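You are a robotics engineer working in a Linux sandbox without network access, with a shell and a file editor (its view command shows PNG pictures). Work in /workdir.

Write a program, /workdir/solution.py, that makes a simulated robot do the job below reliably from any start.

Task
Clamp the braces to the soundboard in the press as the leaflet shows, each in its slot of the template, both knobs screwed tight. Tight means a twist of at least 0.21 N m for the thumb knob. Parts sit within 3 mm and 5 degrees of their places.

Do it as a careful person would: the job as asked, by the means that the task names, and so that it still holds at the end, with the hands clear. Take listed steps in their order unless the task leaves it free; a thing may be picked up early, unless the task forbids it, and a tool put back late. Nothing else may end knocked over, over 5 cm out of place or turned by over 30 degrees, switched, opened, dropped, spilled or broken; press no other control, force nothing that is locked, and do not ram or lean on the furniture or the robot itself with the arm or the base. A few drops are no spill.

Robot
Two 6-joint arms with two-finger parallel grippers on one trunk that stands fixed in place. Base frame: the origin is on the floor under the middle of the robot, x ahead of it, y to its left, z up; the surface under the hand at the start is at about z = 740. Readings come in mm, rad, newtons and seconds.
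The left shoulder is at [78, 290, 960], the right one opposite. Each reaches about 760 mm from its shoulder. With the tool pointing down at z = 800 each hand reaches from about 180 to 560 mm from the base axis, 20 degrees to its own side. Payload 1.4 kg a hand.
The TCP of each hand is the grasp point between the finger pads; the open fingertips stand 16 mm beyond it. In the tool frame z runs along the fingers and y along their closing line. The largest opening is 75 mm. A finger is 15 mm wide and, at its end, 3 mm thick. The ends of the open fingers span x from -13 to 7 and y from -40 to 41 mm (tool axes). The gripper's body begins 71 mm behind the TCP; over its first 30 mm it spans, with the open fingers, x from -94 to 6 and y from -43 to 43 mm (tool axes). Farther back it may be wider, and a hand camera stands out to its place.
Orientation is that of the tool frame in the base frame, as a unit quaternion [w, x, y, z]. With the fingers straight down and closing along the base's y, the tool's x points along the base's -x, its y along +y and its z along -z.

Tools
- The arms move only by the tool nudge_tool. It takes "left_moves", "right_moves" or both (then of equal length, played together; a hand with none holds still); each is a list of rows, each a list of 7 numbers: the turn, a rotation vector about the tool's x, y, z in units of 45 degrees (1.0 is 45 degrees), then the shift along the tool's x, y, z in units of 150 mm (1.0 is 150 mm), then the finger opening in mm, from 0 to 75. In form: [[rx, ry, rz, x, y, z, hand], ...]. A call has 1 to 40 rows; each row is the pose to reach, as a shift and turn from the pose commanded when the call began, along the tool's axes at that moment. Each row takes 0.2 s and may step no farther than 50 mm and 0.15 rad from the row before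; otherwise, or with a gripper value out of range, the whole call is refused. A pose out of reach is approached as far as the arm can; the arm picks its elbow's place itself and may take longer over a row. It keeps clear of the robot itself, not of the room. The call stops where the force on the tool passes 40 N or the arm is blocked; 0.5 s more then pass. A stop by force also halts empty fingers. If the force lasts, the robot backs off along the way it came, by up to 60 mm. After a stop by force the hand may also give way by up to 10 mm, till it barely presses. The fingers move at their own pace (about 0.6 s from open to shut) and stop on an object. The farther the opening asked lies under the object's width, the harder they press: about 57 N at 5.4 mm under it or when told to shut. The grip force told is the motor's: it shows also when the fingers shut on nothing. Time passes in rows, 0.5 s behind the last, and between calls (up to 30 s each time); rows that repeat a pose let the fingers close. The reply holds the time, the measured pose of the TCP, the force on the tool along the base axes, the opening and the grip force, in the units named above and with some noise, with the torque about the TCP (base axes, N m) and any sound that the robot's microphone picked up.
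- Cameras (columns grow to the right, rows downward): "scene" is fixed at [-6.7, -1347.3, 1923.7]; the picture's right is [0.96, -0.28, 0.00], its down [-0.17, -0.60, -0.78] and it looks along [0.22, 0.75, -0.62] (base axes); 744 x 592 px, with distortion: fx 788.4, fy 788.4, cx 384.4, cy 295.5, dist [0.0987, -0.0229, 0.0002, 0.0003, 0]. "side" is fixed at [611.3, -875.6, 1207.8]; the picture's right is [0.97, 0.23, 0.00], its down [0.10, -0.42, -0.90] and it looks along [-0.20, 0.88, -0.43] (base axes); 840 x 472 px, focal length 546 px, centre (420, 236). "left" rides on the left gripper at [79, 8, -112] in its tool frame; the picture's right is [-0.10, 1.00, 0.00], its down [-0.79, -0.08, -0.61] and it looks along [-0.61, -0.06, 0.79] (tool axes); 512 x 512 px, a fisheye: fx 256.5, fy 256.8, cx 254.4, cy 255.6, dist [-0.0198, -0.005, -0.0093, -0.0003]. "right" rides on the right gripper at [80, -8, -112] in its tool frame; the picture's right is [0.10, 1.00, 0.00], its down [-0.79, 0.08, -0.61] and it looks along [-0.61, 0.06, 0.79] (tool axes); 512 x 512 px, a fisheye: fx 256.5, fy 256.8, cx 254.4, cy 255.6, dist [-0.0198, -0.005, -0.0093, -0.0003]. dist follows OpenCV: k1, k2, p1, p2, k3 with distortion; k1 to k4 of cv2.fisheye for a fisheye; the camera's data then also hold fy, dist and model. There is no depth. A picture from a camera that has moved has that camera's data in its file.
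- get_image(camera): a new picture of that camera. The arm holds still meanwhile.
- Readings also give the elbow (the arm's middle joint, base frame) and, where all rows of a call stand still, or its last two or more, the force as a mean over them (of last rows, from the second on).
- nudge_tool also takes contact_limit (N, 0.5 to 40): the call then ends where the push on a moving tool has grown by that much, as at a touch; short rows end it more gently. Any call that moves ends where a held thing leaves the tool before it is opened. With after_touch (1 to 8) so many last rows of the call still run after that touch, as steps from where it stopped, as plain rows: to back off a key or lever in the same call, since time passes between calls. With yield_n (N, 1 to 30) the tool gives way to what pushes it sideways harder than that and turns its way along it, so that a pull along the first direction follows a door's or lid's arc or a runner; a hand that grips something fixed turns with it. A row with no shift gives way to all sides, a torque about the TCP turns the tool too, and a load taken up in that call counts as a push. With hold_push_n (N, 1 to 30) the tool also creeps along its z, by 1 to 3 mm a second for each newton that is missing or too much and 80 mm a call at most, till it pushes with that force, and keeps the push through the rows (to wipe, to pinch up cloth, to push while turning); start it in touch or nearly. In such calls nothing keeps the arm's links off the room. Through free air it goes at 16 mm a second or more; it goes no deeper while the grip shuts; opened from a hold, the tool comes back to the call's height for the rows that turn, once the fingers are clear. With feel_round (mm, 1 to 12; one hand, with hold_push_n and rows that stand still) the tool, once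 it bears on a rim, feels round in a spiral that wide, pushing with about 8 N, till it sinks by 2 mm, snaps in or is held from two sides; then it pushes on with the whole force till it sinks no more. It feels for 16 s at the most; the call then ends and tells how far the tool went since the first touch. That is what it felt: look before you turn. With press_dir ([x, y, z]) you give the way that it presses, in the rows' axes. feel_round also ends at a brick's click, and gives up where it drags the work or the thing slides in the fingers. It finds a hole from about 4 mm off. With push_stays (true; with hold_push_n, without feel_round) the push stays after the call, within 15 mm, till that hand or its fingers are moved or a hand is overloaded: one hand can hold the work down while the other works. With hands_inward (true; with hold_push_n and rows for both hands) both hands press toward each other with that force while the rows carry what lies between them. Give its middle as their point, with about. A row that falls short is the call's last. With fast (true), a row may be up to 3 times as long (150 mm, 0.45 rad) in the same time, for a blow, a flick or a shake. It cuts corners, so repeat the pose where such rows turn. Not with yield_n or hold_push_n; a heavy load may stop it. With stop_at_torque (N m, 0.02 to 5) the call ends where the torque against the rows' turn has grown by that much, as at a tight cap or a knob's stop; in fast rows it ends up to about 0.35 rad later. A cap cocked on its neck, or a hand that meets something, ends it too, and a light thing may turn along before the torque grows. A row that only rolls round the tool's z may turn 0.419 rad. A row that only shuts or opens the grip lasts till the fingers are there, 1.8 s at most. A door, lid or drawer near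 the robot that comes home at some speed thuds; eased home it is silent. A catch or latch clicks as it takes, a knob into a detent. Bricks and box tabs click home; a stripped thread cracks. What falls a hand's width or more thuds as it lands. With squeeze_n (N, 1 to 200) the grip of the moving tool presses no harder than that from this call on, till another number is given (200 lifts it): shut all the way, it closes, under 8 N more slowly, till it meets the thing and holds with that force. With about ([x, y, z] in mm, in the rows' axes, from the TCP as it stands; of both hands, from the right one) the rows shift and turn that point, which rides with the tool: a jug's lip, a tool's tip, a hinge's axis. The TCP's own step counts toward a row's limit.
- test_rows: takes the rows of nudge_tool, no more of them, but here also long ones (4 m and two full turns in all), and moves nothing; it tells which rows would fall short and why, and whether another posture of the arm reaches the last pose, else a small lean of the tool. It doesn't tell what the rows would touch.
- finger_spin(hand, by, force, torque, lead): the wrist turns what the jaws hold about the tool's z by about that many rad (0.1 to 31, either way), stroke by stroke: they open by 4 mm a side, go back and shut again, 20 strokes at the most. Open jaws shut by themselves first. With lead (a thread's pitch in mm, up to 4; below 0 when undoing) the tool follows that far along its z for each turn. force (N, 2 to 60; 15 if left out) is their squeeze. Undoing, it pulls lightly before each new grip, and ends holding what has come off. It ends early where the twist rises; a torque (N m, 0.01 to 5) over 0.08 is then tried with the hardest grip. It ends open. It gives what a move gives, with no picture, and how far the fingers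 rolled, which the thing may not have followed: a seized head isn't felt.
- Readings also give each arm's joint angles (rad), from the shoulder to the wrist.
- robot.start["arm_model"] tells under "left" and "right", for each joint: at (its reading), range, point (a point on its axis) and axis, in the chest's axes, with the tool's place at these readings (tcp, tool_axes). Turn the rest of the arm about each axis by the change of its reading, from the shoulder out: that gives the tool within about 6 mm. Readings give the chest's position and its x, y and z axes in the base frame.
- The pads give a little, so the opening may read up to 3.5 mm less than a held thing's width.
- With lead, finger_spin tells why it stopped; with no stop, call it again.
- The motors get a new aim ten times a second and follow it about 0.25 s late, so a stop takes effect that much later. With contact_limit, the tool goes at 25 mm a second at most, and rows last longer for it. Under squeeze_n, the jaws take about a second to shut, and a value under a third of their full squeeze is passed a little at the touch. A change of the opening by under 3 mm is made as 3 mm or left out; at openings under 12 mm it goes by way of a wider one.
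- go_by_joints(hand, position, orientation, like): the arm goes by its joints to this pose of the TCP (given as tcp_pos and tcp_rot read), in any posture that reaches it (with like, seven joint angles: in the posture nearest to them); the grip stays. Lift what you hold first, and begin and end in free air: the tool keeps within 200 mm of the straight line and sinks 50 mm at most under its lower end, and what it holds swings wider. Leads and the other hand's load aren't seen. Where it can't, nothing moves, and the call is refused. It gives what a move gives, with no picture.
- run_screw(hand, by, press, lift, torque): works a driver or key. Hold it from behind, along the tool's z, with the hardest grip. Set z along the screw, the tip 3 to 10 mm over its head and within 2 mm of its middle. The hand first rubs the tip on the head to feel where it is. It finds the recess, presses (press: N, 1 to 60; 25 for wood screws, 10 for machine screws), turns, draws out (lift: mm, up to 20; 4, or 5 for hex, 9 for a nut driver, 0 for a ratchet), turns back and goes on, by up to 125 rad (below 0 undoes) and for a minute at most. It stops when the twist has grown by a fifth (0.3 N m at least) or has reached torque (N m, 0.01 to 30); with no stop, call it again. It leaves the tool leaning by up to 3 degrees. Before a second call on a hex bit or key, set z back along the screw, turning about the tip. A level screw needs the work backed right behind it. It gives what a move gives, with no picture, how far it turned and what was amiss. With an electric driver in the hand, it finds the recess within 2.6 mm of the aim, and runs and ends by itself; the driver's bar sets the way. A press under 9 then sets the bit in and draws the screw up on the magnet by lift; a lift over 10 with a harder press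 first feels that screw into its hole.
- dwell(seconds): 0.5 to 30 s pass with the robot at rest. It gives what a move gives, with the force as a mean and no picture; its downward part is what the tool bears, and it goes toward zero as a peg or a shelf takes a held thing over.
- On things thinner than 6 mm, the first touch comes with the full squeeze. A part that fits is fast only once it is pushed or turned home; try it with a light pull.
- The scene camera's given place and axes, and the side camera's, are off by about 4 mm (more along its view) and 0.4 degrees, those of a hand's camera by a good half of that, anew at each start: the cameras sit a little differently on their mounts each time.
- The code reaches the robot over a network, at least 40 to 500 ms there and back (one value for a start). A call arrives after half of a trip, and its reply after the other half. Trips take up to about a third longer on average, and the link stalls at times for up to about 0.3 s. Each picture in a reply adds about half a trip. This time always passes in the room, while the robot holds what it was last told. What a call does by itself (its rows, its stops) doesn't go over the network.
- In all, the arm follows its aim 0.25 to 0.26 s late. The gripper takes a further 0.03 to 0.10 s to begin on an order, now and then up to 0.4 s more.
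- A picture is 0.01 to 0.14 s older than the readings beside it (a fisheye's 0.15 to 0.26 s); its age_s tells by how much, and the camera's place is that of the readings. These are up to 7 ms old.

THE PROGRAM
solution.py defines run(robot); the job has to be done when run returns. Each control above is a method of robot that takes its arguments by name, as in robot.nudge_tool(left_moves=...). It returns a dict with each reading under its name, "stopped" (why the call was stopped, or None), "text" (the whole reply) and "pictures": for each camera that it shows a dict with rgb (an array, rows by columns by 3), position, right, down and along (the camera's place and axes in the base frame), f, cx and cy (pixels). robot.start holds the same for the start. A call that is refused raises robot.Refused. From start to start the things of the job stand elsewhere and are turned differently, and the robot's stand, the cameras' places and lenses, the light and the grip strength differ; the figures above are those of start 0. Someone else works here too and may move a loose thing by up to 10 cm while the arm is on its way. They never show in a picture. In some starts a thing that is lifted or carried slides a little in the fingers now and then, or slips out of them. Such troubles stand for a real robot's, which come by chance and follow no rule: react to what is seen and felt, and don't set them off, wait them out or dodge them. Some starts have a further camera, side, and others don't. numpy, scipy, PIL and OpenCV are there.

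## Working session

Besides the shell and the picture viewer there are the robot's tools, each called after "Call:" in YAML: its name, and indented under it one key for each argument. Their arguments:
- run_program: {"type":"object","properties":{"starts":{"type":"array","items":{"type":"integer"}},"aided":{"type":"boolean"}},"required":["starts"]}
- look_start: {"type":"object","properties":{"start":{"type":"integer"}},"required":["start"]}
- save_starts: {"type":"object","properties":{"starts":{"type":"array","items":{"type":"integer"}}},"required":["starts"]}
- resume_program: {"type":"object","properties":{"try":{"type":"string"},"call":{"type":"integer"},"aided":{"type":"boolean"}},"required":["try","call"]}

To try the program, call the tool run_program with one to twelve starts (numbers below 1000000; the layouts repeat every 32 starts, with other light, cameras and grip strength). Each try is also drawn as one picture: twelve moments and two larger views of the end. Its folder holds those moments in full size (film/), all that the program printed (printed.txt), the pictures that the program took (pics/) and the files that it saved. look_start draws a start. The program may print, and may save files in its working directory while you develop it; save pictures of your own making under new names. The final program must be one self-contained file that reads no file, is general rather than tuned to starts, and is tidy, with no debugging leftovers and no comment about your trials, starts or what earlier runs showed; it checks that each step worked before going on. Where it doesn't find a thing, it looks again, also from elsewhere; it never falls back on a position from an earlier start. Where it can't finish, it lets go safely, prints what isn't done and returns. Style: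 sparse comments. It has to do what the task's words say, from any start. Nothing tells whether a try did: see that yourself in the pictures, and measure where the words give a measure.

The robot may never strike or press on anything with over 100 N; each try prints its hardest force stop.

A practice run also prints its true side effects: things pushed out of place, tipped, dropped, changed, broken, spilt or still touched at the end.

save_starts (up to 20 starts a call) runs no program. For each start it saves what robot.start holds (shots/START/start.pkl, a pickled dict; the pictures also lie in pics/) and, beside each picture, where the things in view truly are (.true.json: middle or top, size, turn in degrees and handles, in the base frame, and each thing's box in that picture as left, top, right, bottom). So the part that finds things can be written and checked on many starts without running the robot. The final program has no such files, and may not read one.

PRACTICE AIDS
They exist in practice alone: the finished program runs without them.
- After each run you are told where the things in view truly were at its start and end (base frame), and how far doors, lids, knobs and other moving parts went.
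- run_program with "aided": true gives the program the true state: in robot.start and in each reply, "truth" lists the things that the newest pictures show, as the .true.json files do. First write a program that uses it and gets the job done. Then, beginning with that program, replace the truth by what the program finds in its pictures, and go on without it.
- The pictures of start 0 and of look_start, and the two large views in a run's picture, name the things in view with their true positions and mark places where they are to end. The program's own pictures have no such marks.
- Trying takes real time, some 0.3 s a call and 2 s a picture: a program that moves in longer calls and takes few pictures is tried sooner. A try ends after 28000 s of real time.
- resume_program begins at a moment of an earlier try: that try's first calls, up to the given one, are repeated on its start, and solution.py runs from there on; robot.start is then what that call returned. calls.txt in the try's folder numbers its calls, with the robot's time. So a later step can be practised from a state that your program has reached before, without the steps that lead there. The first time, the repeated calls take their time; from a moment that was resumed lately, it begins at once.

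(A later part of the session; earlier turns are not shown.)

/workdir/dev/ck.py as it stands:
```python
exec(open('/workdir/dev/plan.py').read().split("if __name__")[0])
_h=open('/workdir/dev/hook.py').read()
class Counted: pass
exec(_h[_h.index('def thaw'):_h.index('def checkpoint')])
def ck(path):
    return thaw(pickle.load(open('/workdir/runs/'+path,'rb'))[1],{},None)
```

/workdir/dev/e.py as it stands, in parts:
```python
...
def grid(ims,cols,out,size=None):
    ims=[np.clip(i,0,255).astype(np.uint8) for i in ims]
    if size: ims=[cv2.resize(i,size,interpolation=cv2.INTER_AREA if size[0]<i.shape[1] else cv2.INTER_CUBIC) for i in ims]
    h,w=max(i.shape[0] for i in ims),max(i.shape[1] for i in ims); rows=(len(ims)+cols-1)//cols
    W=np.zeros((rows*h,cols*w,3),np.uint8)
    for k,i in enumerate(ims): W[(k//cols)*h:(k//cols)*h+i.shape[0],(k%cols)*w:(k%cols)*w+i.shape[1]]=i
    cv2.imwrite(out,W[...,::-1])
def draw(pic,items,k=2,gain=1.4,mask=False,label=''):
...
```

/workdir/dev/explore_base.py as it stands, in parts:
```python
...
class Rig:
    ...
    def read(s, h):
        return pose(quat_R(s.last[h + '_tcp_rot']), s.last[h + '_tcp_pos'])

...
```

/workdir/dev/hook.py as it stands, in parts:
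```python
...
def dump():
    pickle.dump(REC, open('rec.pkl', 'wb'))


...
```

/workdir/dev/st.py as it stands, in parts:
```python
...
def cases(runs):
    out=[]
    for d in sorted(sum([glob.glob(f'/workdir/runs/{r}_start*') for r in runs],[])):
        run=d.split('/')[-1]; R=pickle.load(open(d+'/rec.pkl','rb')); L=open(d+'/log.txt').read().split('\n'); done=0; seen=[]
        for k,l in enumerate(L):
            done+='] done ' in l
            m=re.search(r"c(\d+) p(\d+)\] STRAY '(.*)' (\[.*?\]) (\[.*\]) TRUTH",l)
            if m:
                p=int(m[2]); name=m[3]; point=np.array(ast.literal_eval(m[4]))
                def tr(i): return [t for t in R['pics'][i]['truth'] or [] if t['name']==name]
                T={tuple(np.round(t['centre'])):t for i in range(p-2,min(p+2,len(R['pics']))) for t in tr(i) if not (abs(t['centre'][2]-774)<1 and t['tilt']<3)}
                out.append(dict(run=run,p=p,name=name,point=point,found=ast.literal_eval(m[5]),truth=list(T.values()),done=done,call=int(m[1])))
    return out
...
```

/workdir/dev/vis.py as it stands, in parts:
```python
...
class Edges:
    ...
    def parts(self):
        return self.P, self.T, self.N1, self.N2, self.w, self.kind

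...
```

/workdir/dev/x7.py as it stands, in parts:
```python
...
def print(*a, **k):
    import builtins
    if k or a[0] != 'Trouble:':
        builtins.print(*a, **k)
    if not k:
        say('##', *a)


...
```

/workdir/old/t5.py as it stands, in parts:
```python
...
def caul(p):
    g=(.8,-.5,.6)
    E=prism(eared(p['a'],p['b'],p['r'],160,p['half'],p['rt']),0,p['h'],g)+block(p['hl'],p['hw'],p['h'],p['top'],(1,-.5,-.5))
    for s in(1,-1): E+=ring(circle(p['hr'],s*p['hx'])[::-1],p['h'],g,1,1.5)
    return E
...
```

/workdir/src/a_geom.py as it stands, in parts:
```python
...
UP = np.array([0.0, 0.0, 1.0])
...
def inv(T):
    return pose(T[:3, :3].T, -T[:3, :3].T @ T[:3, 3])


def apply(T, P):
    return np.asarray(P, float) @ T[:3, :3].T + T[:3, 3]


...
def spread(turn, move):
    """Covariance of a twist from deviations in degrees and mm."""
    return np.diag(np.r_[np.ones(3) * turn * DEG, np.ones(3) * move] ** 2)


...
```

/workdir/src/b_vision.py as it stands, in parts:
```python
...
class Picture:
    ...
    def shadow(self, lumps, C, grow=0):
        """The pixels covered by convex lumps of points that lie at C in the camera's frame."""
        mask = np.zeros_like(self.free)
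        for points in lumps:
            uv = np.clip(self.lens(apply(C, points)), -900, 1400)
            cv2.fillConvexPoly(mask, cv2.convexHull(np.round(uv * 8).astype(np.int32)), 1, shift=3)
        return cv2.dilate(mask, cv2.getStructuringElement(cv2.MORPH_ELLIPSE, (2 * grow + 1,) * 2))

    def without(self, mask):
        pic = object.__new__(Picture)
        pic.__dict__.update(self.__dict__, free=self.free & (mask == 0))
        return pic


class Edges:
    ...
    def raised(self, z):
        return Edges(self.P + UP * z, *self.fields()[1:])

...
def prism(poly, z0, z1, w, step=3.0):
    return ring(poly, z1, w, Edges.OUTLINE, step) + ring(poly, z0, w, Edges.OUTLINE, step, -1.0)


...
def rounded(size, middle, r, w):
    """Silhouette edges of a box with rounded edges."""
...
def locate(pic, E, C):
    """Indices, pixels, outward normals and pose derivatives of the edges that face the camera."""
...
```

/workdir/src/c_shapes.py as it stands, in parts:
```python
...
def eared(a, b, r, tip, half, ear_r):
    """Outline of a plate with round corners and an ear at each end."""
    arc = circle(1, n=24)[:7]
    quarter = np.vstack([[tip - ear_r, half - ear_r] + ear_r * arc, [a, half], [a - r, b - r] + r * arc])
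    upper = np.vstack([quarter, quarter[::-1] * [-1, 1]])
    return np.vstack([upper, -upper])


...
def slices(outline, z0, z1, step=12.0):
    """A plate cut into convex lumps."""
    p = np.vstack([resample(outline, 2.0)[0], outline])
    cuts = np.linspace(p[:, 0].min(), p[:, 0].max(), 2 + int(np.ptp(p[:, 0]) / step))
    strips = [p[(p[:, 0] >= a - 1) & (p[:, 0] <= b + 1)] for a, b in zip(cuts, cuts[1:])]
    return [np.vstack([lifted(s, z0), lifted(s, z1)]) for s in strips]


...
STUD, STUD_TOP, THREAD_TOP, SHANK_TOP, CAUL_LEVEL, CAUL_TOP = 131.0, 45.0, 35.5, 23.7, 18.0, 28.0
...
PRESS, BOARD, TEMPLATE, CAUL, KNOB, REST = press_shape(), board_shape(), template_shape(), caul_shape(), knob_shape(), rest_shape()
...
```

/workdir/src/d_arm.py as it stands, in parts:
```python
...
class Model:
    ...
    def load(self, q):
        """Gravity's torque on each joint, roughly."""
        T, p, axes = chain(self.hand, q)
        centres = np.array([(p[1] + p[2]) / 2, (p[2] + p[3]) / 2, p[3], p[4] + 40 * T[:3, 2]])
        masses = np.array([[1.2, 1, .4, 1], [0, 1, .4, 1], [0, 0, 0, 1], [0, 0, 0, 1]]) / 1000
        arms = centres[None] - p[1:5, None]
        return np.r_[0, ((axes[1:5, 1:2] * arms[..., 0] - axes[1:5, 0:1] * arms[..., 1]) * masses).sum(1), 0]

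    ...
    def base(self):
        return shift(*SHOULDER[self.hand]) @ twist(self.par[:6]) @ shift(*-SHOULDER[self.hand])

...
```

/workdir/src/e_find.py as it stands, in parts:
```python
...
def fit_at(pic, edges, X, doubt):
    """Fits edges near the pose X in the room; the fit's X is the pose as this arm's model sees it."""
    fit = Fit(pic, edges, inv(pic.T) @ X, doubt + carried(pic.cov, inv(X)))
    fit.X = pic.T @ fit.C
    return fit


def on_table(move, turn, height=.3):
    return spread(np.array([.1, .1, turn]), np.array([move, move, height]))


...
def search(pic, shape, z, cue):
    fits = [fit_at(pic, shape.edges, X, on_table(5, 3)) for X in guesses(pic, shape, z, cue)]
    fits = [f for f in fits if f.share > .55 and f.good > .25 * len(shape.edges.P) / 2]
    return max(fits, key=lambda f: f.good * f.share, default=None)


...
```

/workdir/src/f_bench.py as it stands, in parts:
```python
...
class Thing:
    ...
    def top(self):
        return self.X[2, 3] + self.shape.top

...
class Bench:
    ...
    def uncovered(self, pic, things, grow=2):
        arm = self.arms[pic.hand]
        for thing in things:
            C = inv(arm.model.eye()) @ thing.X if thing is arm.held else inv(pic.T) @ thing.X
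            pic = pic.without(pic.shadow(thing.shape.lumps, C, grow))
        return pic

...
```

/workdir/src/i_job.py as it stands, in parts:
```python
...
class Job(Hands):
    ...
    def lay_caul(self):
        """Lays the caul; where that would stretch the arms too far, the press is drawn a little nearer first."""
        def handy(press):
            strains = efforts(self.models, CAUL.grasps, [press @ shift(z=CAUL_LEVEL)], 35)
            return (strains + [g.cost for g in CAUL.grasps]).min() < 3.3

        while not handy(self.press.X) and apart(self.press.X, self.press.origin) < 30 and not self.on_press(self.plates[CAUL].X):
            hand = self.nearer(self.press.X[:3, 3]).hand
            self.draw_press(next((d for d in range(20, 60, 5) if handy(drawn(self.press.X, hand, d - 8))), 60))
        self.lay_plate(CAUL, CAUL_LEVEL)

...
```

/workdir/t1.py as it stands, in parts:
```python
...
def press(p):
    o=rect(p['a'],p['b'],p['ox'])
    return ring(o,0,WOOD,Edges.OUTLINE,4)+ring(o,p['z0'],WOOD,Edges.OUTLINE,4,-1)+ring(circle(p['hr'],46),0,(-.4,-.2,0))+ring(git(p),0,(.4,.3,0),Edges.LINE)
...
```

View /tmp/v.png

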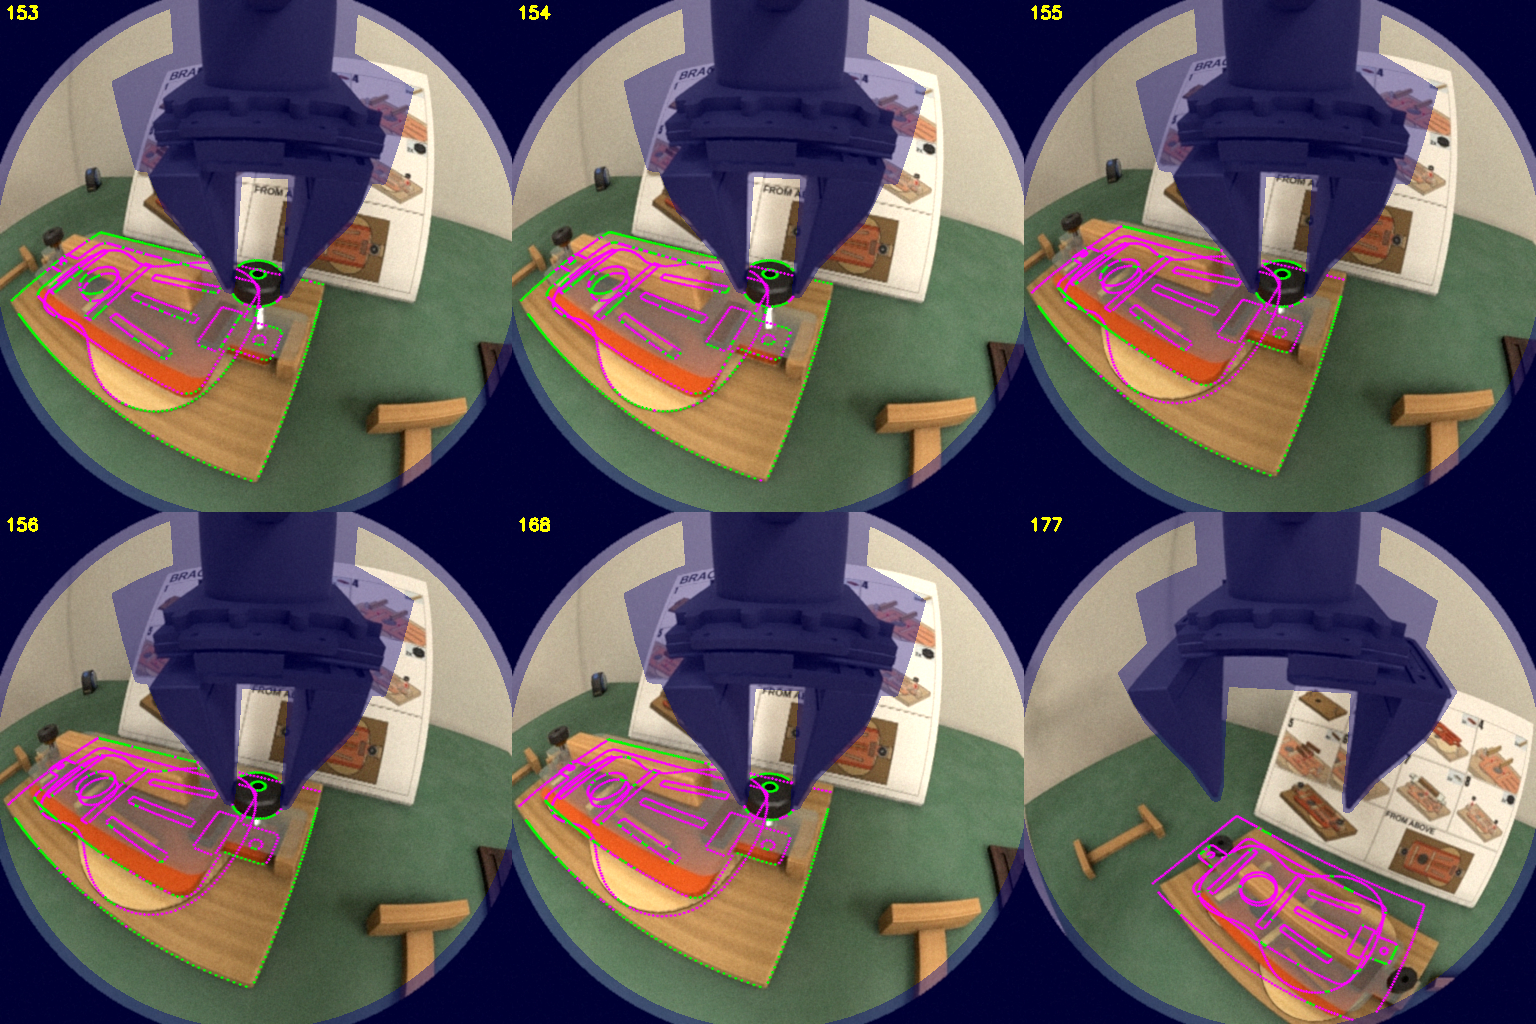

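```bash
cd /workdir; sed -n 60,200p src/b_vision.py; cat src/c_shapes.py
```

```text
        pic.__dict__.update(self.__dict__, free=self.free & (mask == 0))
        return pic


class Edges:
    """Points on a body's edges: place, tangent, the normals of both faces, colour step and kind."""
    OUTLINE, MARK, LINE = range(3)

    def __init__(self, P, T, N1, N2, w, kind):
        self.P, self.T, self.N1, self.N2, self.w = (np.broadcast_to(np.asarray(a, float), (len(P), 3)) for a in (P, T, N1, N2, w))
        self.kind = np.broadcast_to(kind, len(P))

    def fields(self):
        return self.P, self.T, self.N1, self.N2, self.w, self.kind

    def __add__(self, other):
        return Edges(*map(np.concatenate, zip(self.fields(), other.fields())))

    def __getitem__(self, keep):
        return Edges(*(a[keep] for a in self.fields()))

    def raised(self, z):
        return Edges(self.P + UP * z, *self.fields()[1:])

    def coloured(self, w):
        return Edges(*self.fields()[:4], w, self.kind)


def ring(poly, z, w, kind=Edges.MARK, step=3.0, up=1.0):
    """Edges along a level polygon that has its matter on the left."""
    p, t = resample(poly, step, 1.0)
    return Edges(lifted(p, z), lifted(t, 0), UP * up, lifted(t[:, ::-1] * [1, -1], 0), w, kind)


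def prism(poly, z0, z1, w, step=3.0):
    return ring(poly, z1, w, Edges.OUTLINE, step) + ring(poly, z0, w, Edges.OUTLINE, step, -1.0)


def moulded(poly, profile, w, step):
    """Silhouette edges of a body whose outline is inset by so much at each height."""
    p, t = resample(poly, step, 1.0 + profile[-1][0])
    out = lifted(t[:, ::-1] * [1, -1], 0)
    normals = [-UP] + [out * rise + UP * inward for inward, rise in unit(np.diff(profile, axis=0))] + [UP]
    rings = [Edges(lifted(p, z) - out * inset, lifted(t, 0), a, b, w, Edges.OUTLINE) for (inset, z), a, b in zip(profile, normals, normals[1:])]
    return sum(rings[1:], rings[0])


def stroke(a, b, n, facing, out, w, kind=Edges.MARK):
    return Edges(np.linspace(a, b, n), unit(np.subtract(b, a)), facing, out, w, kind)


def block(a, b, h, foot, w):
    """Edges of an upright block with a chamfer (inset, height) round its foot; its ends get as many points as its sides."""
    edges = [stroke((x, y, foot[1] + 1.2), (x, y, h - 1.5), max(2, int(h / 1.5) - 2), (np.sign(x), 0, 0), (0, np.sign(y), 0), w, Edges.OUTLINE)
             for x, y in rect(a, b)]
    for k, (length, across, step) in enumerate([(b, a, .7), (a, b, 5)] * 2):
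        out, along = rz(k * np.pi / 2).T[:2]
        slope = unit(out * foot[1] - UP * foot[0])
        for inset, z, *faces, kind in ((foot[0], 0, -UP, slope, Edges.OUTLINE), (0, foot[1], slope, out, Edges.OUTLINE), (0, h, UP, out, Edges.MARK)):
            middle, half = out * (across / 2 - inset) + UP * z, along * (length / 2 - 1.2 - inset)
            edges.append(stroke(middle - half, middle + half, int(length / step), *faces, w, kind))
    return sum(edges[1:], edges[0])


def rounded(size, middle, r, w):
    """Silhouette edges of a box with rounded edges."""
    half, edges = np.array(size) / 2 - r, []
    for k, step in enumerate((3, 1.2, 1.2)):
        along, u, v = np.roll(np.eye(3), -k, 0)
        for angle in np.arange(15, 360, 30) * DEG:
            one, out, two = (u * np.cos(angle + d) + v * np.sin(angle + d) for d in (-15 * DEG, 0, 15 * DEG))
            centre = middle + half * np.sign(out) + r * out
            edges.append(stroke(centre - half * along, centre + half * along, int(2 * half[k] / step), one, two, w, Edges.OUTLINE))
    return sum(edges[1:], edges[0])


def locate(pic, E, C):
    """Indices, pixels, outward normals and pose derivatives of the edges that face the camera."""
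    eye = inv(C)[:3, 3] - E.P
    one, two = (eye * E.N1).sum(1) > 0, (eye * E.N2).sum(1) > 0
    X = apply(C, E.P)
    uv = pic.lens(X)
    free = pic.sample(uv[None], pic.free, cv2.INTER_NEAREST)[0] > 0
    idx = np.flatnonzero(np.where(E.kind == Edges.OUTLINE, one != two, one) & free)
    X, uv = X[idx], uv[idx]
    D = np.stack([(pic.lens(X + e) - uv) / .01 for e in np.eye(3) * .01], 2) @ C[:3, :3]
    n = unit(np.einsum('nij,nj->ni', D, E.T[idx])[:, ::-1] * [1, -1] + 1e-12)
    g = np.einsum('ni,nij->nj', n, D)
    out = E.N2[idx] + E.N1[idx] * (E.kind[idx] == Edges.OUTLINE)[:, None]
    sign = np.where((g * out).sum(1) < 0, -1.0, 1.0)[:, None]
    return idx, uv, n * sign, np.c_[np.cross(E.P[idx], g), g] * sign


def find_edges(pic, uv, n, w, line, reach):
    """Offset along n and strength of the best colour step, or dark line, near each pixel; where w is zero any step counts."""
    s = np.arange(-reach - 1.5, reach + 1.6, .5)
    grid = uv[:, None] + s[None, :, None] * n[:, None]
    along = n[:, None, ::-1] * [1, -1]
    v = sum(pic.sample(grid + k * along) for k in (-1.2, 0, 1.2)) / 3
    if reach < 4:
        level = v.mean(1, keepdims=True) + 5
        v = level * (v / level) ** GAMMA / GAMMA
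    v = v[:, :-2] * .25 + v[:, 1:-1] * .5 + v[:, 2:] * .25
    step = np.where(line[:, None, None], v[:, :-4] + v[:, 4:] - 2 * v[:, 2:-2], (v[:, :-4] + v[:, 1:-3] - v[:, 3:-1] - v[:, 4:]) / 2)
    score = np.where(w.any(1)[:, None], np.einsum('nsc,nc->ns', step, w), .6 * np.linalg.norm(step, axis=2))
    s = s[3:-3]
    free = pic.sample(grid[:, 3:-3], pic.free, cv2.INTER_NEAREST) > 0
    peak = np.zeros_like(free)
    peak[:, 1:-1] = (score[:, 1:-1] >= score[:, :-2]) & (score[:, 1:-1] > score[:, 2:]) & free[:, :-2] & free[:, 2:]
    i = np.arange(len(uv))
    j = np.clip((np.where(peak, score, 0) * np.exp(-(s / reach) ** 2)).argmax(1), 1, len(s) - 2)
    a, b, c = score[i, j - 1], score[i, j], score[i, j + 1]
    return s[j] + .25 * np.clip((a - c) / np.minimum(a - 2 * b + c, -1e-6), -1, 1), np.where(peak[i, j], b, 0)


class Fit:
    """A body's pose C in the camera's frame, found from its edges; cov is the doubt about the guess, in the body's frame."""

    def __init__(self, pic, E, guess, cov, reach=None):
        self.C, self.info, self.cov, self.good, self.share = guess, np.zeros((6, 6)), cov, 0, 0.0
        prior = np.linalg.inv(cov)
        idx, uv, n, J = locate(pic, E, guess)
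        if len(idx) < 8:
            return
        if reach is None:
            reach = min(36, 2.5 * np.sqrt(np.einsum('ni,ij,nj->n', J, cov, J).mean()))
        for reach in [r for r in (36, 25, 16, 10, 6, 4) if r < reach * 1.3] + [3, 2]:
            idx, uv, n, J = locate(pic, E, self.C)
            if len(idx) < 8:
                return
            off, strength = find_edges(pic, uv, n, E.w[idx], E.kind[idx] == Edges.LINE, reach)
            so_far, x = untwist(inv(guess) @ self.C), np.zeros(6)
            for soft in (reach * .6, reach * .3, reach * .2, max(reach * .12, .4)):
                weight = (strength > 3) / (1 + ((off - J @ x) / soft) ** 2) ** 2 / max(soft, .7) ** 2
                info = (J.T * weight) @ J
                x = np.linalg.solve(info + prior, (J.T * weight) @ off - prior @ so_far)
            self.C = self.C @ twist(x)
        good = (strength > 3) & (np.abs(off - J @ x) < .8)
        self.info, self.cov = info, np.linalg.inv(info + prior)
        self.good, self.share = int(good.sum()), float(good.mean())
        self.seen, self.hits, self.strength = idx, good, strength


# The gripper

MOUNT = {'left': twist([-0.4965, -0.5479, 1.6022, 79.5, 7.6, -112.1]), 'right': twist([-0.5336, -0.4842, 1.4160, 79.7, -7.8, -112.2])}
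FINGER = np.array([[16, -3, 2.6], [6, -12, 4.5], [-12, -29, 8], [-36, -52, 18], [-45, -92, 22], [-71, -92, 25]])  # z, back edge, thickness


def box_points(low, high, step):
    axes = [np.linspace(a, b, max(2, round((b - a) / step) + 1)) for a, b in zip(low, high)]
    P = np.stack(np.meshgrid(*axes), -1).reshape(-1, 3)
    return P[(np.isclose(P, low) | np.isclose(P, high)).any(1)]


def finger_lumps(width):
    lumps = []
    for side in (1, -1):
        for a, b in zip(FINGER, FINGER[1:]):
            levels = np.linspace(a, b, 4)
            lumps.append(np.array([(x, side * (width / 2 + y), z) for z, back, thick in levels
                                   for x in np.linspace(back, 7, 4) for y in (0, thick)]))
    return lumps


BODY = [box_points((-94, -44, -101), (7, 44, -66), 15), box_points((-75, -30, -190), (-13, 30, -101), 30)]
CAMERA = box_points((66, -22, -138), (98, 22, -107), 15)


def finger_edges(width):
    edges = []
    for side in (1, -1):
        def at(x, y, z):
            return x, side * (width / 2 + y), z
        for a, b, n, out in ((at(6.7, 3.5, 11.5), at(6.7, 7.1, -9), 10, (0, side, 0)), (at(6.7, 11.7, -21.5), at(6.7, 23, -48.5), 10, (0, side, 0)),
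                             (at(6.7, .6, 15.2), at(6.7, 1.4, 15.2), 3, UP), (at(-18, 0, -1), at(-38, 1.55, -21.6), 8, (0, -side, 0))):
            edges.append(stroke(a, b, n, (.6, 0, -.8), out, (-.3, -.6, -.1)))
    return sum(edges[1:], edges[0])


def white_balance(pic, hand):
    """Channel gains that take out a hand camera's colour cast, going by the grey of the gripper's body."""
    body = pic.img[cv2.erode(pic.shadow(BODY[:1], inv(MOUNT[hand])), np.ones((25, 25))) & pic.free > 0]
    grey = body[body.max(1) < 1.6 * np.median(body.max(1))].mean(0)
    return np.array([1.05, 1.0, .92]) * grey[1] / grey


def pointing(heading, tilt=0.0, lean=0.0):
    """Tool axes: fingers down with the camera behind, tipped ahead by tilt and to the left by lean."""
    return rz(heading) @ ry(-tilt) @ rx(lean) @ DOWN


# The things

def eared(a, b, r, tip, half, ear_r):
    """Outline of a plate with round corners and an ear at each end."""
    arc = circle(1, n=24)[:7]
    quarter = np.vstack([[tip - ear_r, half - ear_r] + ear_r * arc, [a, half], [a - r, b - r] + r * arc])
    upper = np.vstack([quarter, quarter[::-1] * [-1, 1]])
    return np.vstack([upper, -upper])


def guitar():
    radii = np.array([118.1, 118.8, 119.3, 118.7, 113.9, 102.7, 84.8, 67.5, 59.6, 55.9, 55.0, 56.1, 59.6, 66.2, 75.1, 86.4, 97.7,
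                      107.5, 115.4, 120.7, 122.7, 122.2, 120.5, 119.2, 118.6])
    radii = np.r_[radii, radii[-2::-1]]
    spline = CubicSpline(np.linspace(0, 240, len(radii)), radii, bc_type='periodic')
    return spline(np.arange(240))[:, None] * circle(1, n=240)


def tabbed(body, tip, half):
    upper = body[body[:, 1] > half + 1.5]
    upper = np.vstack([[tip, half], [upper[0, 0], half], upper, [upper[-1, 0], half], [-tip, half]])
    return np.vstack([upper, upper[::-1] * [1, -1]])


def slices(outline, z0, z1, step=12.0):
    """A plate cut into convex lumps."""
    p = np.vstack([resample(outline, 2.0)[0], outline])
    cuts = np.linspace(p[:, 0].min(), p[:, 0].max(), 2 + int(np.ptp(p[:, 0]) / step))
    strips = [p[(p[:, 0] >= a - 1) & (p[:, 0] <= b + 1)] for a, b in zip(cuts, cuts[1:])]
    return [np.vstack([lifted(s, z0), lifted(s, z1)]) for s in strips]


class Shape:
    """Edges to fit, lumps that hide what is behind, and boxes (x, y, half length, half width, top) to keep clear of."""

    def __init__(self, name, edges, lumps, boxes, outline, top, holes=(), weight=.1, squeeze=30):
        self.name, self.edges, self.lumps, self.boxes = name, edges, lumps, np.array(boxes, float)
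        self.outline, self.top, self.holes, self.weight, self.squeeze = outline, top, holes, weight, squeeze
        self.grasps, self.rough = [], []
        self.ends = np.outer([1, -1], [np.clip(outline[:, 0].max(), 20, STUD) if name != 'caul' else STUD, 0, 0])


STUD, STUD_TOP, THREAD_TOP, SHANK_TOP, CAUL_LEVEL, CAUL_TOP = 131.0, 45.0, 35.5, 23.7, 18.0, 28.0
TIGHT = .33  # N m beyond the wrist's friction, well over the .21 that is asked
FOOT = (1.0, 1.5)  # inset and height of the chamfer round a brace's foot
WOOD, PALE = (1, -1, 0), (.7, -.3, 0)
SOUND_HOLE = circle(23, 46)
HOLES = np.array([(STUD, 0, 0), (-STUD, 0, 0)])
STUD_HOLES = [circle(4.4, STUD), circle(4.4, -STUD)]
STUD_LUMPS = [np.vstack([lifted(hole, 0), lifted(hole, STUD_TOP)]) for hole in STUD_HOLES]
SLOTS = {'cross brace': [flat(88, 0, 0, 90 * DEG), flat(10, 0, 0, 90 * DEG)],
         'fan brace': [flat(-45, -34, 0, 7 * DEG), flat(-45, 0), flat(-45, 34, 0, -7 * DEG)],
         'tail block': [flat(-100, 0, 0, 90 * DEG)]}
SIZES = {'cross brace': (88, 9, 16), 'fan brace': (68, 7, 16), 'tail block': (40, 16, 16)}


def press_shape():
    outline = rect(328, 184)
    edges = ring(rect(327.8, 183.4), -1.25, WOOD, Edges.OUTLINE, 4) + ring(rect(327, 182.7), -21.5, WOOD, Edges.OUTLINE, 4, -1.0)
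    edges += ring(circle(23.2, 46), 0, (-.4, -.2, 0)) + ring(guitar(), 0, (.4, .3, 0), Edges.LINE)
    boxes = [(0, 0, 164, 92, 0)] + [(s * x, 0, a, b, top) for s in (1, -1) for x, a, b, top in ((STUD, 4, 4, STUD_TOP), (154, 7, 21, 18))]
    return Shape('press', edges, slices(outline, -21, 0, 40), boxes, outline, 0, [SOUND_HOLE])


def board_shape():
    outline = tabbed(guitar(), 144, 14.1)
    edges = prism(outline, 0, 2, PALE) + ring(circle(22.9, 46.2)[::-1], 2, (.4, .2, 0), step=2.5)
    for hole in STUD_HOLES:
        edges += ring(hole[::-1], 2, (.5, 0, 0), step=1.5)
    return Shape('soundboard', edges, slices(outline, 0, 2), [(0, 0, 120, 85, 2), (0, 0, 144, 14, 2)], outline, 2, [SOUND_HOLE], .5, 25)


def template_shape():
    outline, bright = eared(112, 60, 12.3, 144, 15, 5), (1, -.7, -.2)
    holes = [SOUND_HOLE] + [rect(SIZES[name][0] + 1.4, SIZES[name][1] + 1.4, *S[:2, 3], yaw_of(S)) for name in SLOTS for S in SLOTS[name]]
    edges = ring(outline, 7, bright)
    for hole in holes + STUD_HOLES:
        edges += ring(hole[::-1], 7, bright, step=2.5)
    return Shape('template', edges, slices(outline, 0, 7), [(0, 0, 112, 60, 7), (0, 0, 144, 15, 7)], outline, 7, holes, 1.8, 55)


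def caul_shape():
    handle, haze = rect(170.5, 22), (.8, -.5, .6)
    edges = prism(eared(117.2, 50, 12.4, 160.4, 17, 5), 0, 9.8, haze) + rounded((170.6, 22.1, 24.3), UP * 21.75, 4, (1, -.5, -.5))
    for hole in STUD_HOLES:
        edges += ring(hole[::-1], 9.8, haze, step=1.5)
    boxes = [(0, 0, 117, 50, 10), (0, 0, 160, 17, 10), (0, 0, 86, 11, 34)]
    return Shape('caul', edges, slices(handle, 10, 34, 30), boxes, handle, 30, weight=3.0, squeeze=55)


def block_shape(name, a, b, h):
    outline, hue = rect(a, b), (1, -.55, -.1)
    edges = block(a, b, h - .2, FOOT, hue) if h >= b else block(a, b - .8, h - .2, (.1, .3), hue)
    return Shape(name, edges, [np.vstack([lifted(outline, 0), lifted(outline, h)])], [(0, 0, a / 2, b / 2, h)], outline, h, squeeze=40)


def knob_shape():
    outline = circle(15.7, n=12)
    edges = moulded(circle(14.95), [(0, 5.9), (0, 15.3), (1.5, 17)], (.4, -1, .3), 1.5) + ring(circle(4.1)[::-1], 17, (.3, .3, .3), step=1.0)
    return Shape('knob', edges, [np.vstack([lifted(outline, 0), lifted(outline, 17)])], [(0, 0, 14, 14, 17)], outline, 17)


def rest_shape():
    outline = rect(164, 80, -15)
    return Shape('rest', None, slices(outline, 0, 24, 60), [(59, 0, 8, 40, 24), (-89, 0, 8, 40, 24), (-15, 0, 70, 15, 10)], outline, 24)


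PRESS, BOARD, TEMPLATE, CAUL, KNOB, REST = press_shape(), board_shape(), template_shape(), caul_shape(), knob_shape(), rest_shape()
UPRIGHT = {name: block_shape(name, a, b, h) for name, (a, b, h) in SIZES.items()}
LYING = {name: block_shape(name, a, h, b) for name, (a, b, h) in SIZES.items() if b < h}
SMALL = [KNOB, *UPRIGHT.values(), *LYING.values()]
```

```bash
cd /workdir; cat > /tmp/a.py <<'EOF'
exec(open('/workdir/dev/st.py').read())
R,get=load('048_start216'); J=ck('048_start216/ck_13.pkl')
ims=[]
for i,k in ((155,4),(155,6)):
    pic=get(i); F=pic.meta['fits']; base=J.press; parts=[]
    for layer in [base] + [t for t in J.stack if t.shape is TEMPLATE]:
        edges = layer.shape.edges.raised(layer.X[2, 3] - base.X[2, 3])
        clear = J.uncovered(pic, [t for t in J.stack if t.top() > layer.top() + 1])
        parts.append(edges[locate(clear, edges, inv(pic.T) @ base.X)[0]])
    im=draw(pic,[(parts[0]+parts[1],F[k]['C'])],3,1.4,False,str(i))
    ims.append(im[640:1480,0:1000])
grid(ims,2,'/tmp/v.png')
EOF
python3 /tmp/a.py
```

```text
(no output)
```

View /tmp/v.png

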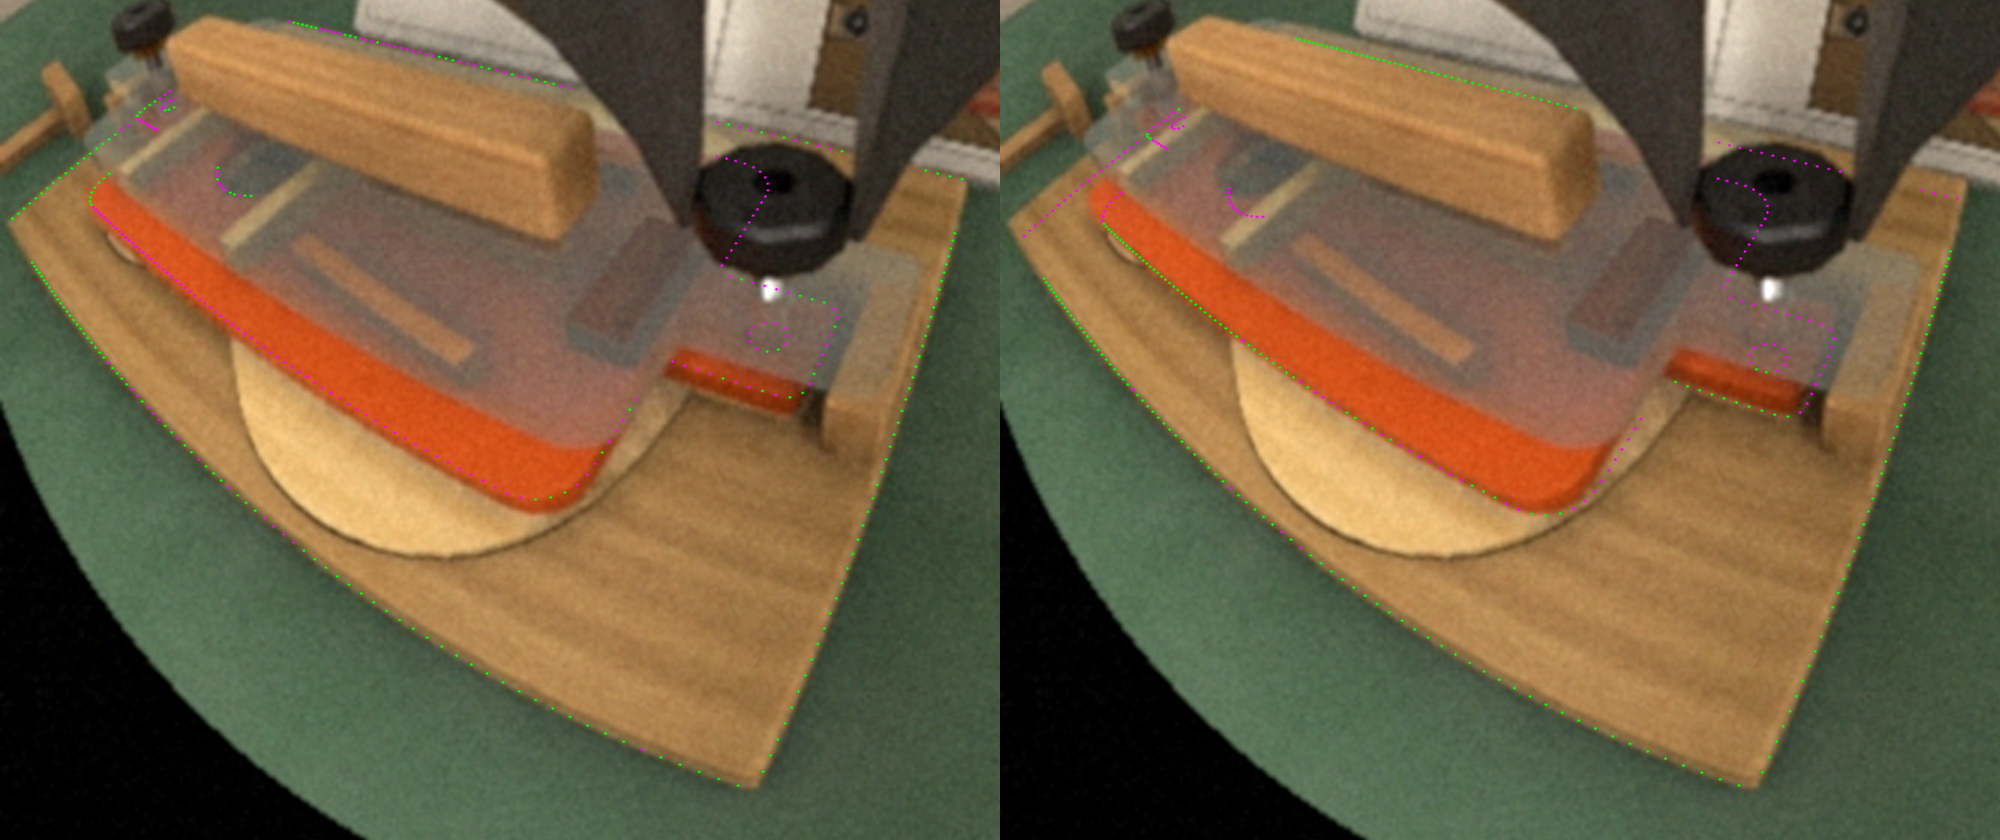

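```bash
cd /workdir; cat > dev/knobbase.py <<'EOF'
exec(open('/workdir/dev/st.py').read())
import sys
def edges_for(J,pic,mode):
    base=J.press; parts=[]
    layers={'old':[TEMPLATE],'caul':[CAUL],'caul+board':[CAUL,BOARD]}[mode]
    for layer in [base]+[t for t in J.stack if t.shape in layers]:
        edges=layer.shape.edges.raised(layer.X[2,3]-base.X[2,3])
        clear=J.uncovered(pic,[t for t in J.stack if t.top()>layer.top()+1])
        parts.append(edges[locate(clear,edges,inv(pic.T)@base.X)[0]])
    return sum(parts[1:],parts[0])
out=[]
for d in sorted(glob.glob('/workdir/runs/048_start*')+glob.glob('/workdir/runs/040_start*'))[int(sys.argv[1])::2]:
    run=d.split('/')[-1]; L=open(d+'/log.txt').read().split('\n')
    if not any('done the caul' in l for l in L): continue
    R,get=load(run); n=0; stage=None
    for k,l in enumerate(L):
        if '] done ' in l:
            n+=1; stage=n if ('the caul' in l or 'putting on the left' in l) else None
            if stage:
                try: J=ck(f'{run}/ck_{n}.pkl')
                except Exception as e: stage=None
                x=STUD if 'caul' in l else -STUD
        if stage and ' keys ' in l:
            i=int(re.search(r' p(\d+)\]',l)[1]); pic=get(i); F=pic.meta['fits']
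            if F[0]['E']!=len(KNOB.edges.P): continue
            K=pic.T@F[0]['C']; down=k+1<len(L) and 'proud knob' in L[k+1]
            pic=pic.without(pic.shadow(KNOB.lumps,F[0]['C'],2)); row=dict(run=run,i=i,down=down)
            for mode in ('old','caul','caul+board'):
                E=edges_for(J,pic,mode); f=fit_at(pic,E,J.press.X,on_table(.5,.2))
                wide=[fit_at(pic,E,J.press.X,spread(m/4,m)) for m in (2,4,8)]
                row[mode]=(f.share,apply(inv(f.X),K[:3,3])-(x,0,THREAD_TOP),[(w.share,np.linalg.norm(apply(w.X,(x,0,45))-apply(f.X,(x,0,45)))) for w in wide])
            out.append(row)
pickle.dump(out,open(f'/tmp/kb{sys.argv[1]}.pkl','wb'))
EOF
(OMP_NUM_THREADS=1 python3 dev/knobbase.py 0 & OMP_NUM_THREADS=1 python3 dev/knobbase.py 1; wait) 2>&1 | tail -5
python3 - <<'EOF'
import pickle,numpy as np
np.set_printoptions(precision=2,suppress=True,linewidth=170)
rows=pickle.load(open('/tmp/kb0.pkl','rb'))+pickle.load(open('/tmp/kb1.pkl','rb'))
print(len(rows),sum(r['down'] for r in rows))
for m in ('old','caul','caul+board'):
    s=np.array([r[m][0] for r in rows]); D=np.array([r[m][1] for r in rows if r['down']])
    bad=[(r['run'],r['i'],round(r[m][0],2),round(w[0],2),round(w[1],1)) for r in rows for w in r[m][2] if w[1]>3 and w[0]>r[m][0]-.05]
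    print(m,'share',np.percentile(s,[0,5,25,50,75]),'down mean',D.mean(0),'sd',D.std(0),'bad',len(bad),bad[:5])
EOF
```

```text
86 37
old share [0.37 0.51 0.67 0.72 0.78] down mean [ 0.03 -0.13  0.43] sd [1.02 0.98 0.94] bad 20 [('048_start200', 145, 0.51, 0.66, np.float64(6.2)), ('048_start216', 155, 0.53, 0.67, np.float64(8.9)), ('048_start216', 155, 0.53, 0.68, np.float64(8.9)), ('048_start216', 159, 0.58, 0.63, np.float64(8.4)), ('048_start216', 159, 0.58, 0.63, np.float64(8.5))]
caul share [0.38 0.53 0.58 0.63 0.67] down mean [0.08 0.01 0.2 ] sd [0.98 1.02 0.88] bad 10 [('048_start200', 145, 0.55, 0.6, np.float64(4.9)), ('048_start205', 141, 0.56, 0.56, np.float64(3.3)), ('040_start109', 149, 0.56, 0.52, np.float64(4.0)), ('048_start193', 166, 0.49, 0.47, np.float64(4.4)), ('048_start209', 145, 0.62, 0.69, np.float64(4.3))]
caul+board share [0.43 0.52 0.57 0.62 0.66] down mean [ 0.28 -0.04  0.15] sd [1.13 0.99 0.9 ] bad 8 [('040_start140', 137, 0.59, 0.64, np.float64(3.3)), ('040_start140', 137, 0.59, 0.64, np.float64(3.3)), ('048_start200', 144, 0.64, 0.7, np.float64(3.1)), ('048_start200', 144, 0.64, 0.7, np.float64(3.1)), ('048_start200', 145, 0.55, 0.64, np.float64(3.2))]
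```

```bash
cd /workdir; python3 - <<'EOF'
s=open('dev/knobbase.py').read()
a=s.index('def edges_for'); b=s.index('out=[]')
s=s[:a]+'''
PLATE=slices(eared(117.2,50,12.4,160.4,17,5),0,9.8)
HANDLE=rounded((170.6,22.1,24.3),UP*21.75,4,(1,-.5,-.5))
MODES=('old','A','B','C','D')
def edges_for(J,pic,mode):
    base=J.press; parts=[]; caul=[t for t in J.stack if t.shape is CAUL][0]
    for layer in [base]+[t for t in J.stack if t.shape is TEMPLATE and mode not in 'CD']:
        edges=layer.shape.edges
        if layer is not base and mode=='B': edges=prism(TEMPLATE.outline,0,7,(1,-.7,-.2))
        edges=edges.raised(layer.X[2,3]-base.X[2,3])
        clear=J.uncovered(pic,[t for t in J.stack if t.top()>layer.top()+(1 if mode in('old','A') else 3)])
        if mode!='old': clear=clear.without(pic.shadow(PLATE,inv(pic.T)@caul.X,2))
        parts.append(edges[locate(clear,edges,inv(pic.T)@base.X)[0]])
    if mode in 'BC': parts.append(HANDLE.raised(CAUL_LEVEL))
    return sum(parts[1:],parts[0])
'''+s[b:].replace("('old','caul','caul+board')","MODES")
open('dev/knobbase.py','w').write(s)
EOF
cat > /tmp/kb.py <<'EOF'
import pickle,numpy as np
np.set_printoptions(precision=2,suppress=True,linewidth=170)
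rows=pickle.load(open('/tmp/kb0.pkl','rb'))+pickle.load(open('/tmp/kb1.pkl','rb'))
print(len(rows),sum(r['down'] for r in rows))
for m in list(rows[0])[3:]:
    s=np.array([r[m][0] for r in rows]); D=np.array([r[m][1] for r in rows if r['down']])
    bad=[(r['run'][4:],r['i'],round(r[m][0],2),round(w[0],2),float(round(w[1],1))) for r in rows for w in r[m][2] if w[1]>3 and w[0]>r[m][0]-.05]
    print(m,'share',np.percentile(s,[0,5,25,50,75]),'down mean',D.mean(0),'sd',D.std(0),'mad',np.median(np.abs(D),0),'bad',len(bad),bad[:4])
EOF
(OMP_NUM_THREADS=1 python3 dev/knobbase.py 0 & OMP_NUM_THREADS=1 python3 dev/knobbase.py 1; wait) 2>&1 | tail -5; python3 /tmp/kb.py
```

```text
86 37
old share [0.37 0.51 0.67 0.72 0.78] down mean [ 0.03 -0.13  0.43] sd [1.02 0.98 0.94] mad [0.41 0.44 0.51] bad 20 [('start200', 145, 0.51, 0.66, 6.2), ('start216', 155, 0.53, 0.67, 8.9), ('start216', 155, 0.53, 0.68, 8.9), ('start216', 159, 0.58, 0.63, 8.4)]
A share [0.36 0.51 0.63 0.72 0.89] down mean [ 0.38 -0.1   0.51] sd [1.28 1.12 0.93] mad [0.56 0.45 0.67] bad 95 [('start131', 131, 0.71, 0.81, 6.4), ('start131', 132, 0.7, 0.81, 3.5), ('start131', 132, 0.7, 0.8, 3.7), ('start131', 139, 0.85, 0.9, 7.7)]
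B share [0.55 0.63 0.73 0.79 0.84] down mean [0.19 0.08 0.15] sd [1.09 1.07 0.86] mad [0.44 0.52 0.28] bad 10 [('start140', 137, 0.66, 0.83, 4.1), ('start140', 137, 0.66, 0.83, 4.1), ('start200', 145, 0.7, 0.88, 3.2), ('start200', 145, 0.7, 0.88, 3.2)]
C share [0.54 0.69 0.78 0.84 0.87] down mean [ 0.16 -0.03  0.14] sd [0.99 1.01 0.84] mad [0.38 0.5  0.32] bad 6 [('start209', 145, 0.64, 0.86, 3.6), ('start209', 145, 0.64, 0.86, 3.7), ('start209', 145, 0.64, 0.85, 3.7), ('start209', 146, 0.54, 0.89, 5.8)]
D share [0.48 0.67 0.78 0.82 0.89] down mean [0.37 0.03 0.3 ] sd [1.3  0.96 0.85] mad [0.56 0.48 0.41] bad 20 [('start140', 137, 0.77, 0.8, 5.9), ('start140', 144, 0.7, 0.89, 3.7), ('start140', 144, 0.7, 0.93, 3.3), ('start140', 145, 0.73, 0.83, 3.3)]
```

```bash
cd /workdir; python3 - <<'EOF'
s=open('dev/knobbase.py').read()
a=s.index('MODES='); b=s.index('out=[]')
s=s[:a]+'''
MODES=('old','C','E','F','G')
def edges_for(J,pic,mode):
    base=J.press; parts=[]; caul=[t for t in J.stack if t.shape is CAUL][0]
    for layer in [base]+[t for t in J.stack if t.shape is TEMPLATE and mode=='old']:
        edges=layer.shape.edges
        edges=edges.raised(layer.X[2,3]-base.X[2,3])
        clear=J.uncovered(pic,[t for t in J.stack if t.top()>layer.top()+(1 if mode in('old','F','G') else 3)])
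        if mode in 'CG': clear=clear.without(pic.shadow(PLATE,inv(pic.T)@caul.X,2))
        parts.append(edges[locate(clear,edges,inv(pic.T)@base.X)[0]])
    if mode!='old': parts.append(HANDLE.raised(CAUL_LEVEL))
    return sum(parts[1:],parts[0])
'''+s[b:].replace("(w.share,np.linalg.norm(apply(w.X,(x,0,45))-apply(f.X,(x,0,45))))","(w.share,np.linalg.norm(apply(w.X,(x,0,45))-apply(f.X,(x,0,45))),apply(inv(w.X),K[:3,3])-(x,0,THREAD_TOP))")
open('dev/knobbase.py','w').write(s)
EOF
cat >> /tmp/kb.py <<'EOF'
    for thr in (.6,.75,1):
        def pick(r):
            c=[(r[m][0],r[m][1])]+([(w[0]-.03,w[2]) for w in r[m][2]] if r[m][0]<thr else [])
            return max(c,key=lambda c:c[0])
        D=np.array([pick(r)[1] for r in rows if r['down']]); print('    thr',thr,'share',np.percentile([pick(r)[0] for r in rows],[0,5,25,50]),'mean',D.mean(0),'sd',D.std(0),'max',np.abs(D).max(0))
EOF
(OMP_NUM_THREADS=1 python3 dev/knobbase.py 0 & OMP_NUM_THREADS=1 python3 dev/knobbase.py 1; wait) 2>&1 | tail -5; python3 /tmp/kb.py
```

```text
86 37
old share [0.37 0.51 0.67 0.72 0.78] down mean [ 0.03 -0.13  0.43] sd [1.02 0.98 0.94] mad [0.41 0.44 0.51] bad 20 [('start200', 145, 0.51, 0.66, 6.2), ('start216', 155, 0.53, 0.67, 8.9), ('start216', 155, 0.53, 0.68, 8.9), ('start216', 159, 0.58, 0.63, 8.4)]
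    thr 0.6 share [0.52 0.61 0.69 0.74] mean [-0.18 -0.24  0.41] sd [0.84 1.01 0.94] max [3.05 3.94 4.58]
    thr 0.75 share [0.52 0.61 0.7  0.75] mean [-0.17 -0.32  0.44] sd [0.8  1.06 0.97] max [3.05 4.37 4.85]
    thr 1 share [0.52 0.61 0.7  0.75] mean [-0.18 -0.33  0.45] sd [0.8  1.06 0.98] max [3.05 4.37 4.85]
C share [0.54 0.69 0.78 0.84 0.87] down mean [ 0.16 -0.03  0.14] sd [0.99 1.01 0.84] mad [0.38 0.5  0.32] bad 6 [('start209', 145, 0.64, 0.86, 3.6), ('start209', 145, 0.64, 0.86, 3.7), ('start209', 145, 0.64, 0.85, 3.7), ('start209', 146, 0.54, 0.89, 5.8)]
    thr 0.6 share [0.61 0.7  0.78 0.84] mean [ 0.16 -0.18  0.06] sd [1.02 1.03 0.92] max [3.   3.93 3.98]
    thr 0.75 share [0.69 0.75 0.8  0.84] mean [ 0.01 -0.23  0.04] sd [0.9  1.03 0.94] max [2.99 3.93 3.98]
    thr 1 share [0.69 0.75 0.8  0.85] mean [-0.11 -0.24  0.03] sd [0.78 1.04 0.94] max [2.99 3.93 3.98]
E share [0.55 0.66 0.76 0.81 0.84] down mean [ 0.1  -0.02  0.13] sd [1.   1.03 0.85] mad [0.38 0.5  0.28] bad 6 [('start209', 145, 0.62, 0.83, 3.5), ('start209', 145, 0.62, 0.83, 3.5), ('start209', 145, 0.62, 0.82, 3.5), ('start209', 146, 0.55, 0.87, 6.0)]
    thr 0.6 share [0.62 0.67 0.77 0.81] mean [ 0.1  -0.16  0.06] sd [1.   1.04 0.9 ] max [2.77 3.94 3.98]
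    thr 0.75 share [0.68 0.71 0.78 0.82] mean [-0.04 -0.21  0.05] sd [0.84 1.04 0.93] max [2.99 3.94 3.98]
    thr 1 share [0.68 0.71 0.79 0.82] mean [-0.1  -0.21  0.05] sd [0.77 1.04 0.94] max [2.99 3.94 3.98]
F share [0.6  0.68 0.78 0.85 0.89] down mean [0.16 0.02 0.14] sd [1.21 1.03 0.87] mad [0.41 0.47 0.3 ] bad 11 [('start200', 145, 0.69, 0.9, 3.3), ('start200', 145, 0.69, 0.9, 3.3), ('start193', 166, 0.64, 0.71, 3.1), ('start193', 166, 0.64, 0.87, 3.7)]
    thr 0.6 share [0.6  0.68 0.78 0.85] mean [0.16 0.02 0.14] sd [1.21 1.03 0.87] max [4.29 3.92 4.06]
    thr 0.75 share [0.69 0.74 0.82 0.86] mean [-0.08 -0.19  0.04] sd [0.9  1.05 0.97] max [3.15 3.92 4.06]
    thr 1 share [0.69 0.74 0.83 0.87] mean [-0.15 -0.2   0.03] sd [0.81 1.05 0.97] max [3.15 3.92 4.06]
G share [0.6  0.67 0.79 0.87 0.92] down mean [0.15 0.02 0.14] sd [1.21 1.01 0.85] mad [0.4  0.47 0.3 ] bad 10 [('start200', 145, 0.7, 0.9, 3.1), ('start200', 145, 0.7, 0.91, 3.1), ('start193', 166, 0.65, 0.89, 3.8), ('start193', 166, 0.65, 0.89, 3.8)]
    thr 0.6 share [0.61 0.7  0.8  0.88] mean [ 0.15 -0.12  0.08] sd [1.21 1.03 0.9 ] max [4.33 3.91 4.06]
    thr 0.75 share [0.7  0.75 0.83 0.88] mean [-0.05 -0.19  0.05] sd [0.87 1.05 0.96] max [3.15 3.91 4.06]
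    thr 1 share [0.7  0.77 0.84 0.89] mean [-0.15 -0.22  0.  ] sd [0.81 1.06 0.98] max [3.15 3.91 4.06]
```

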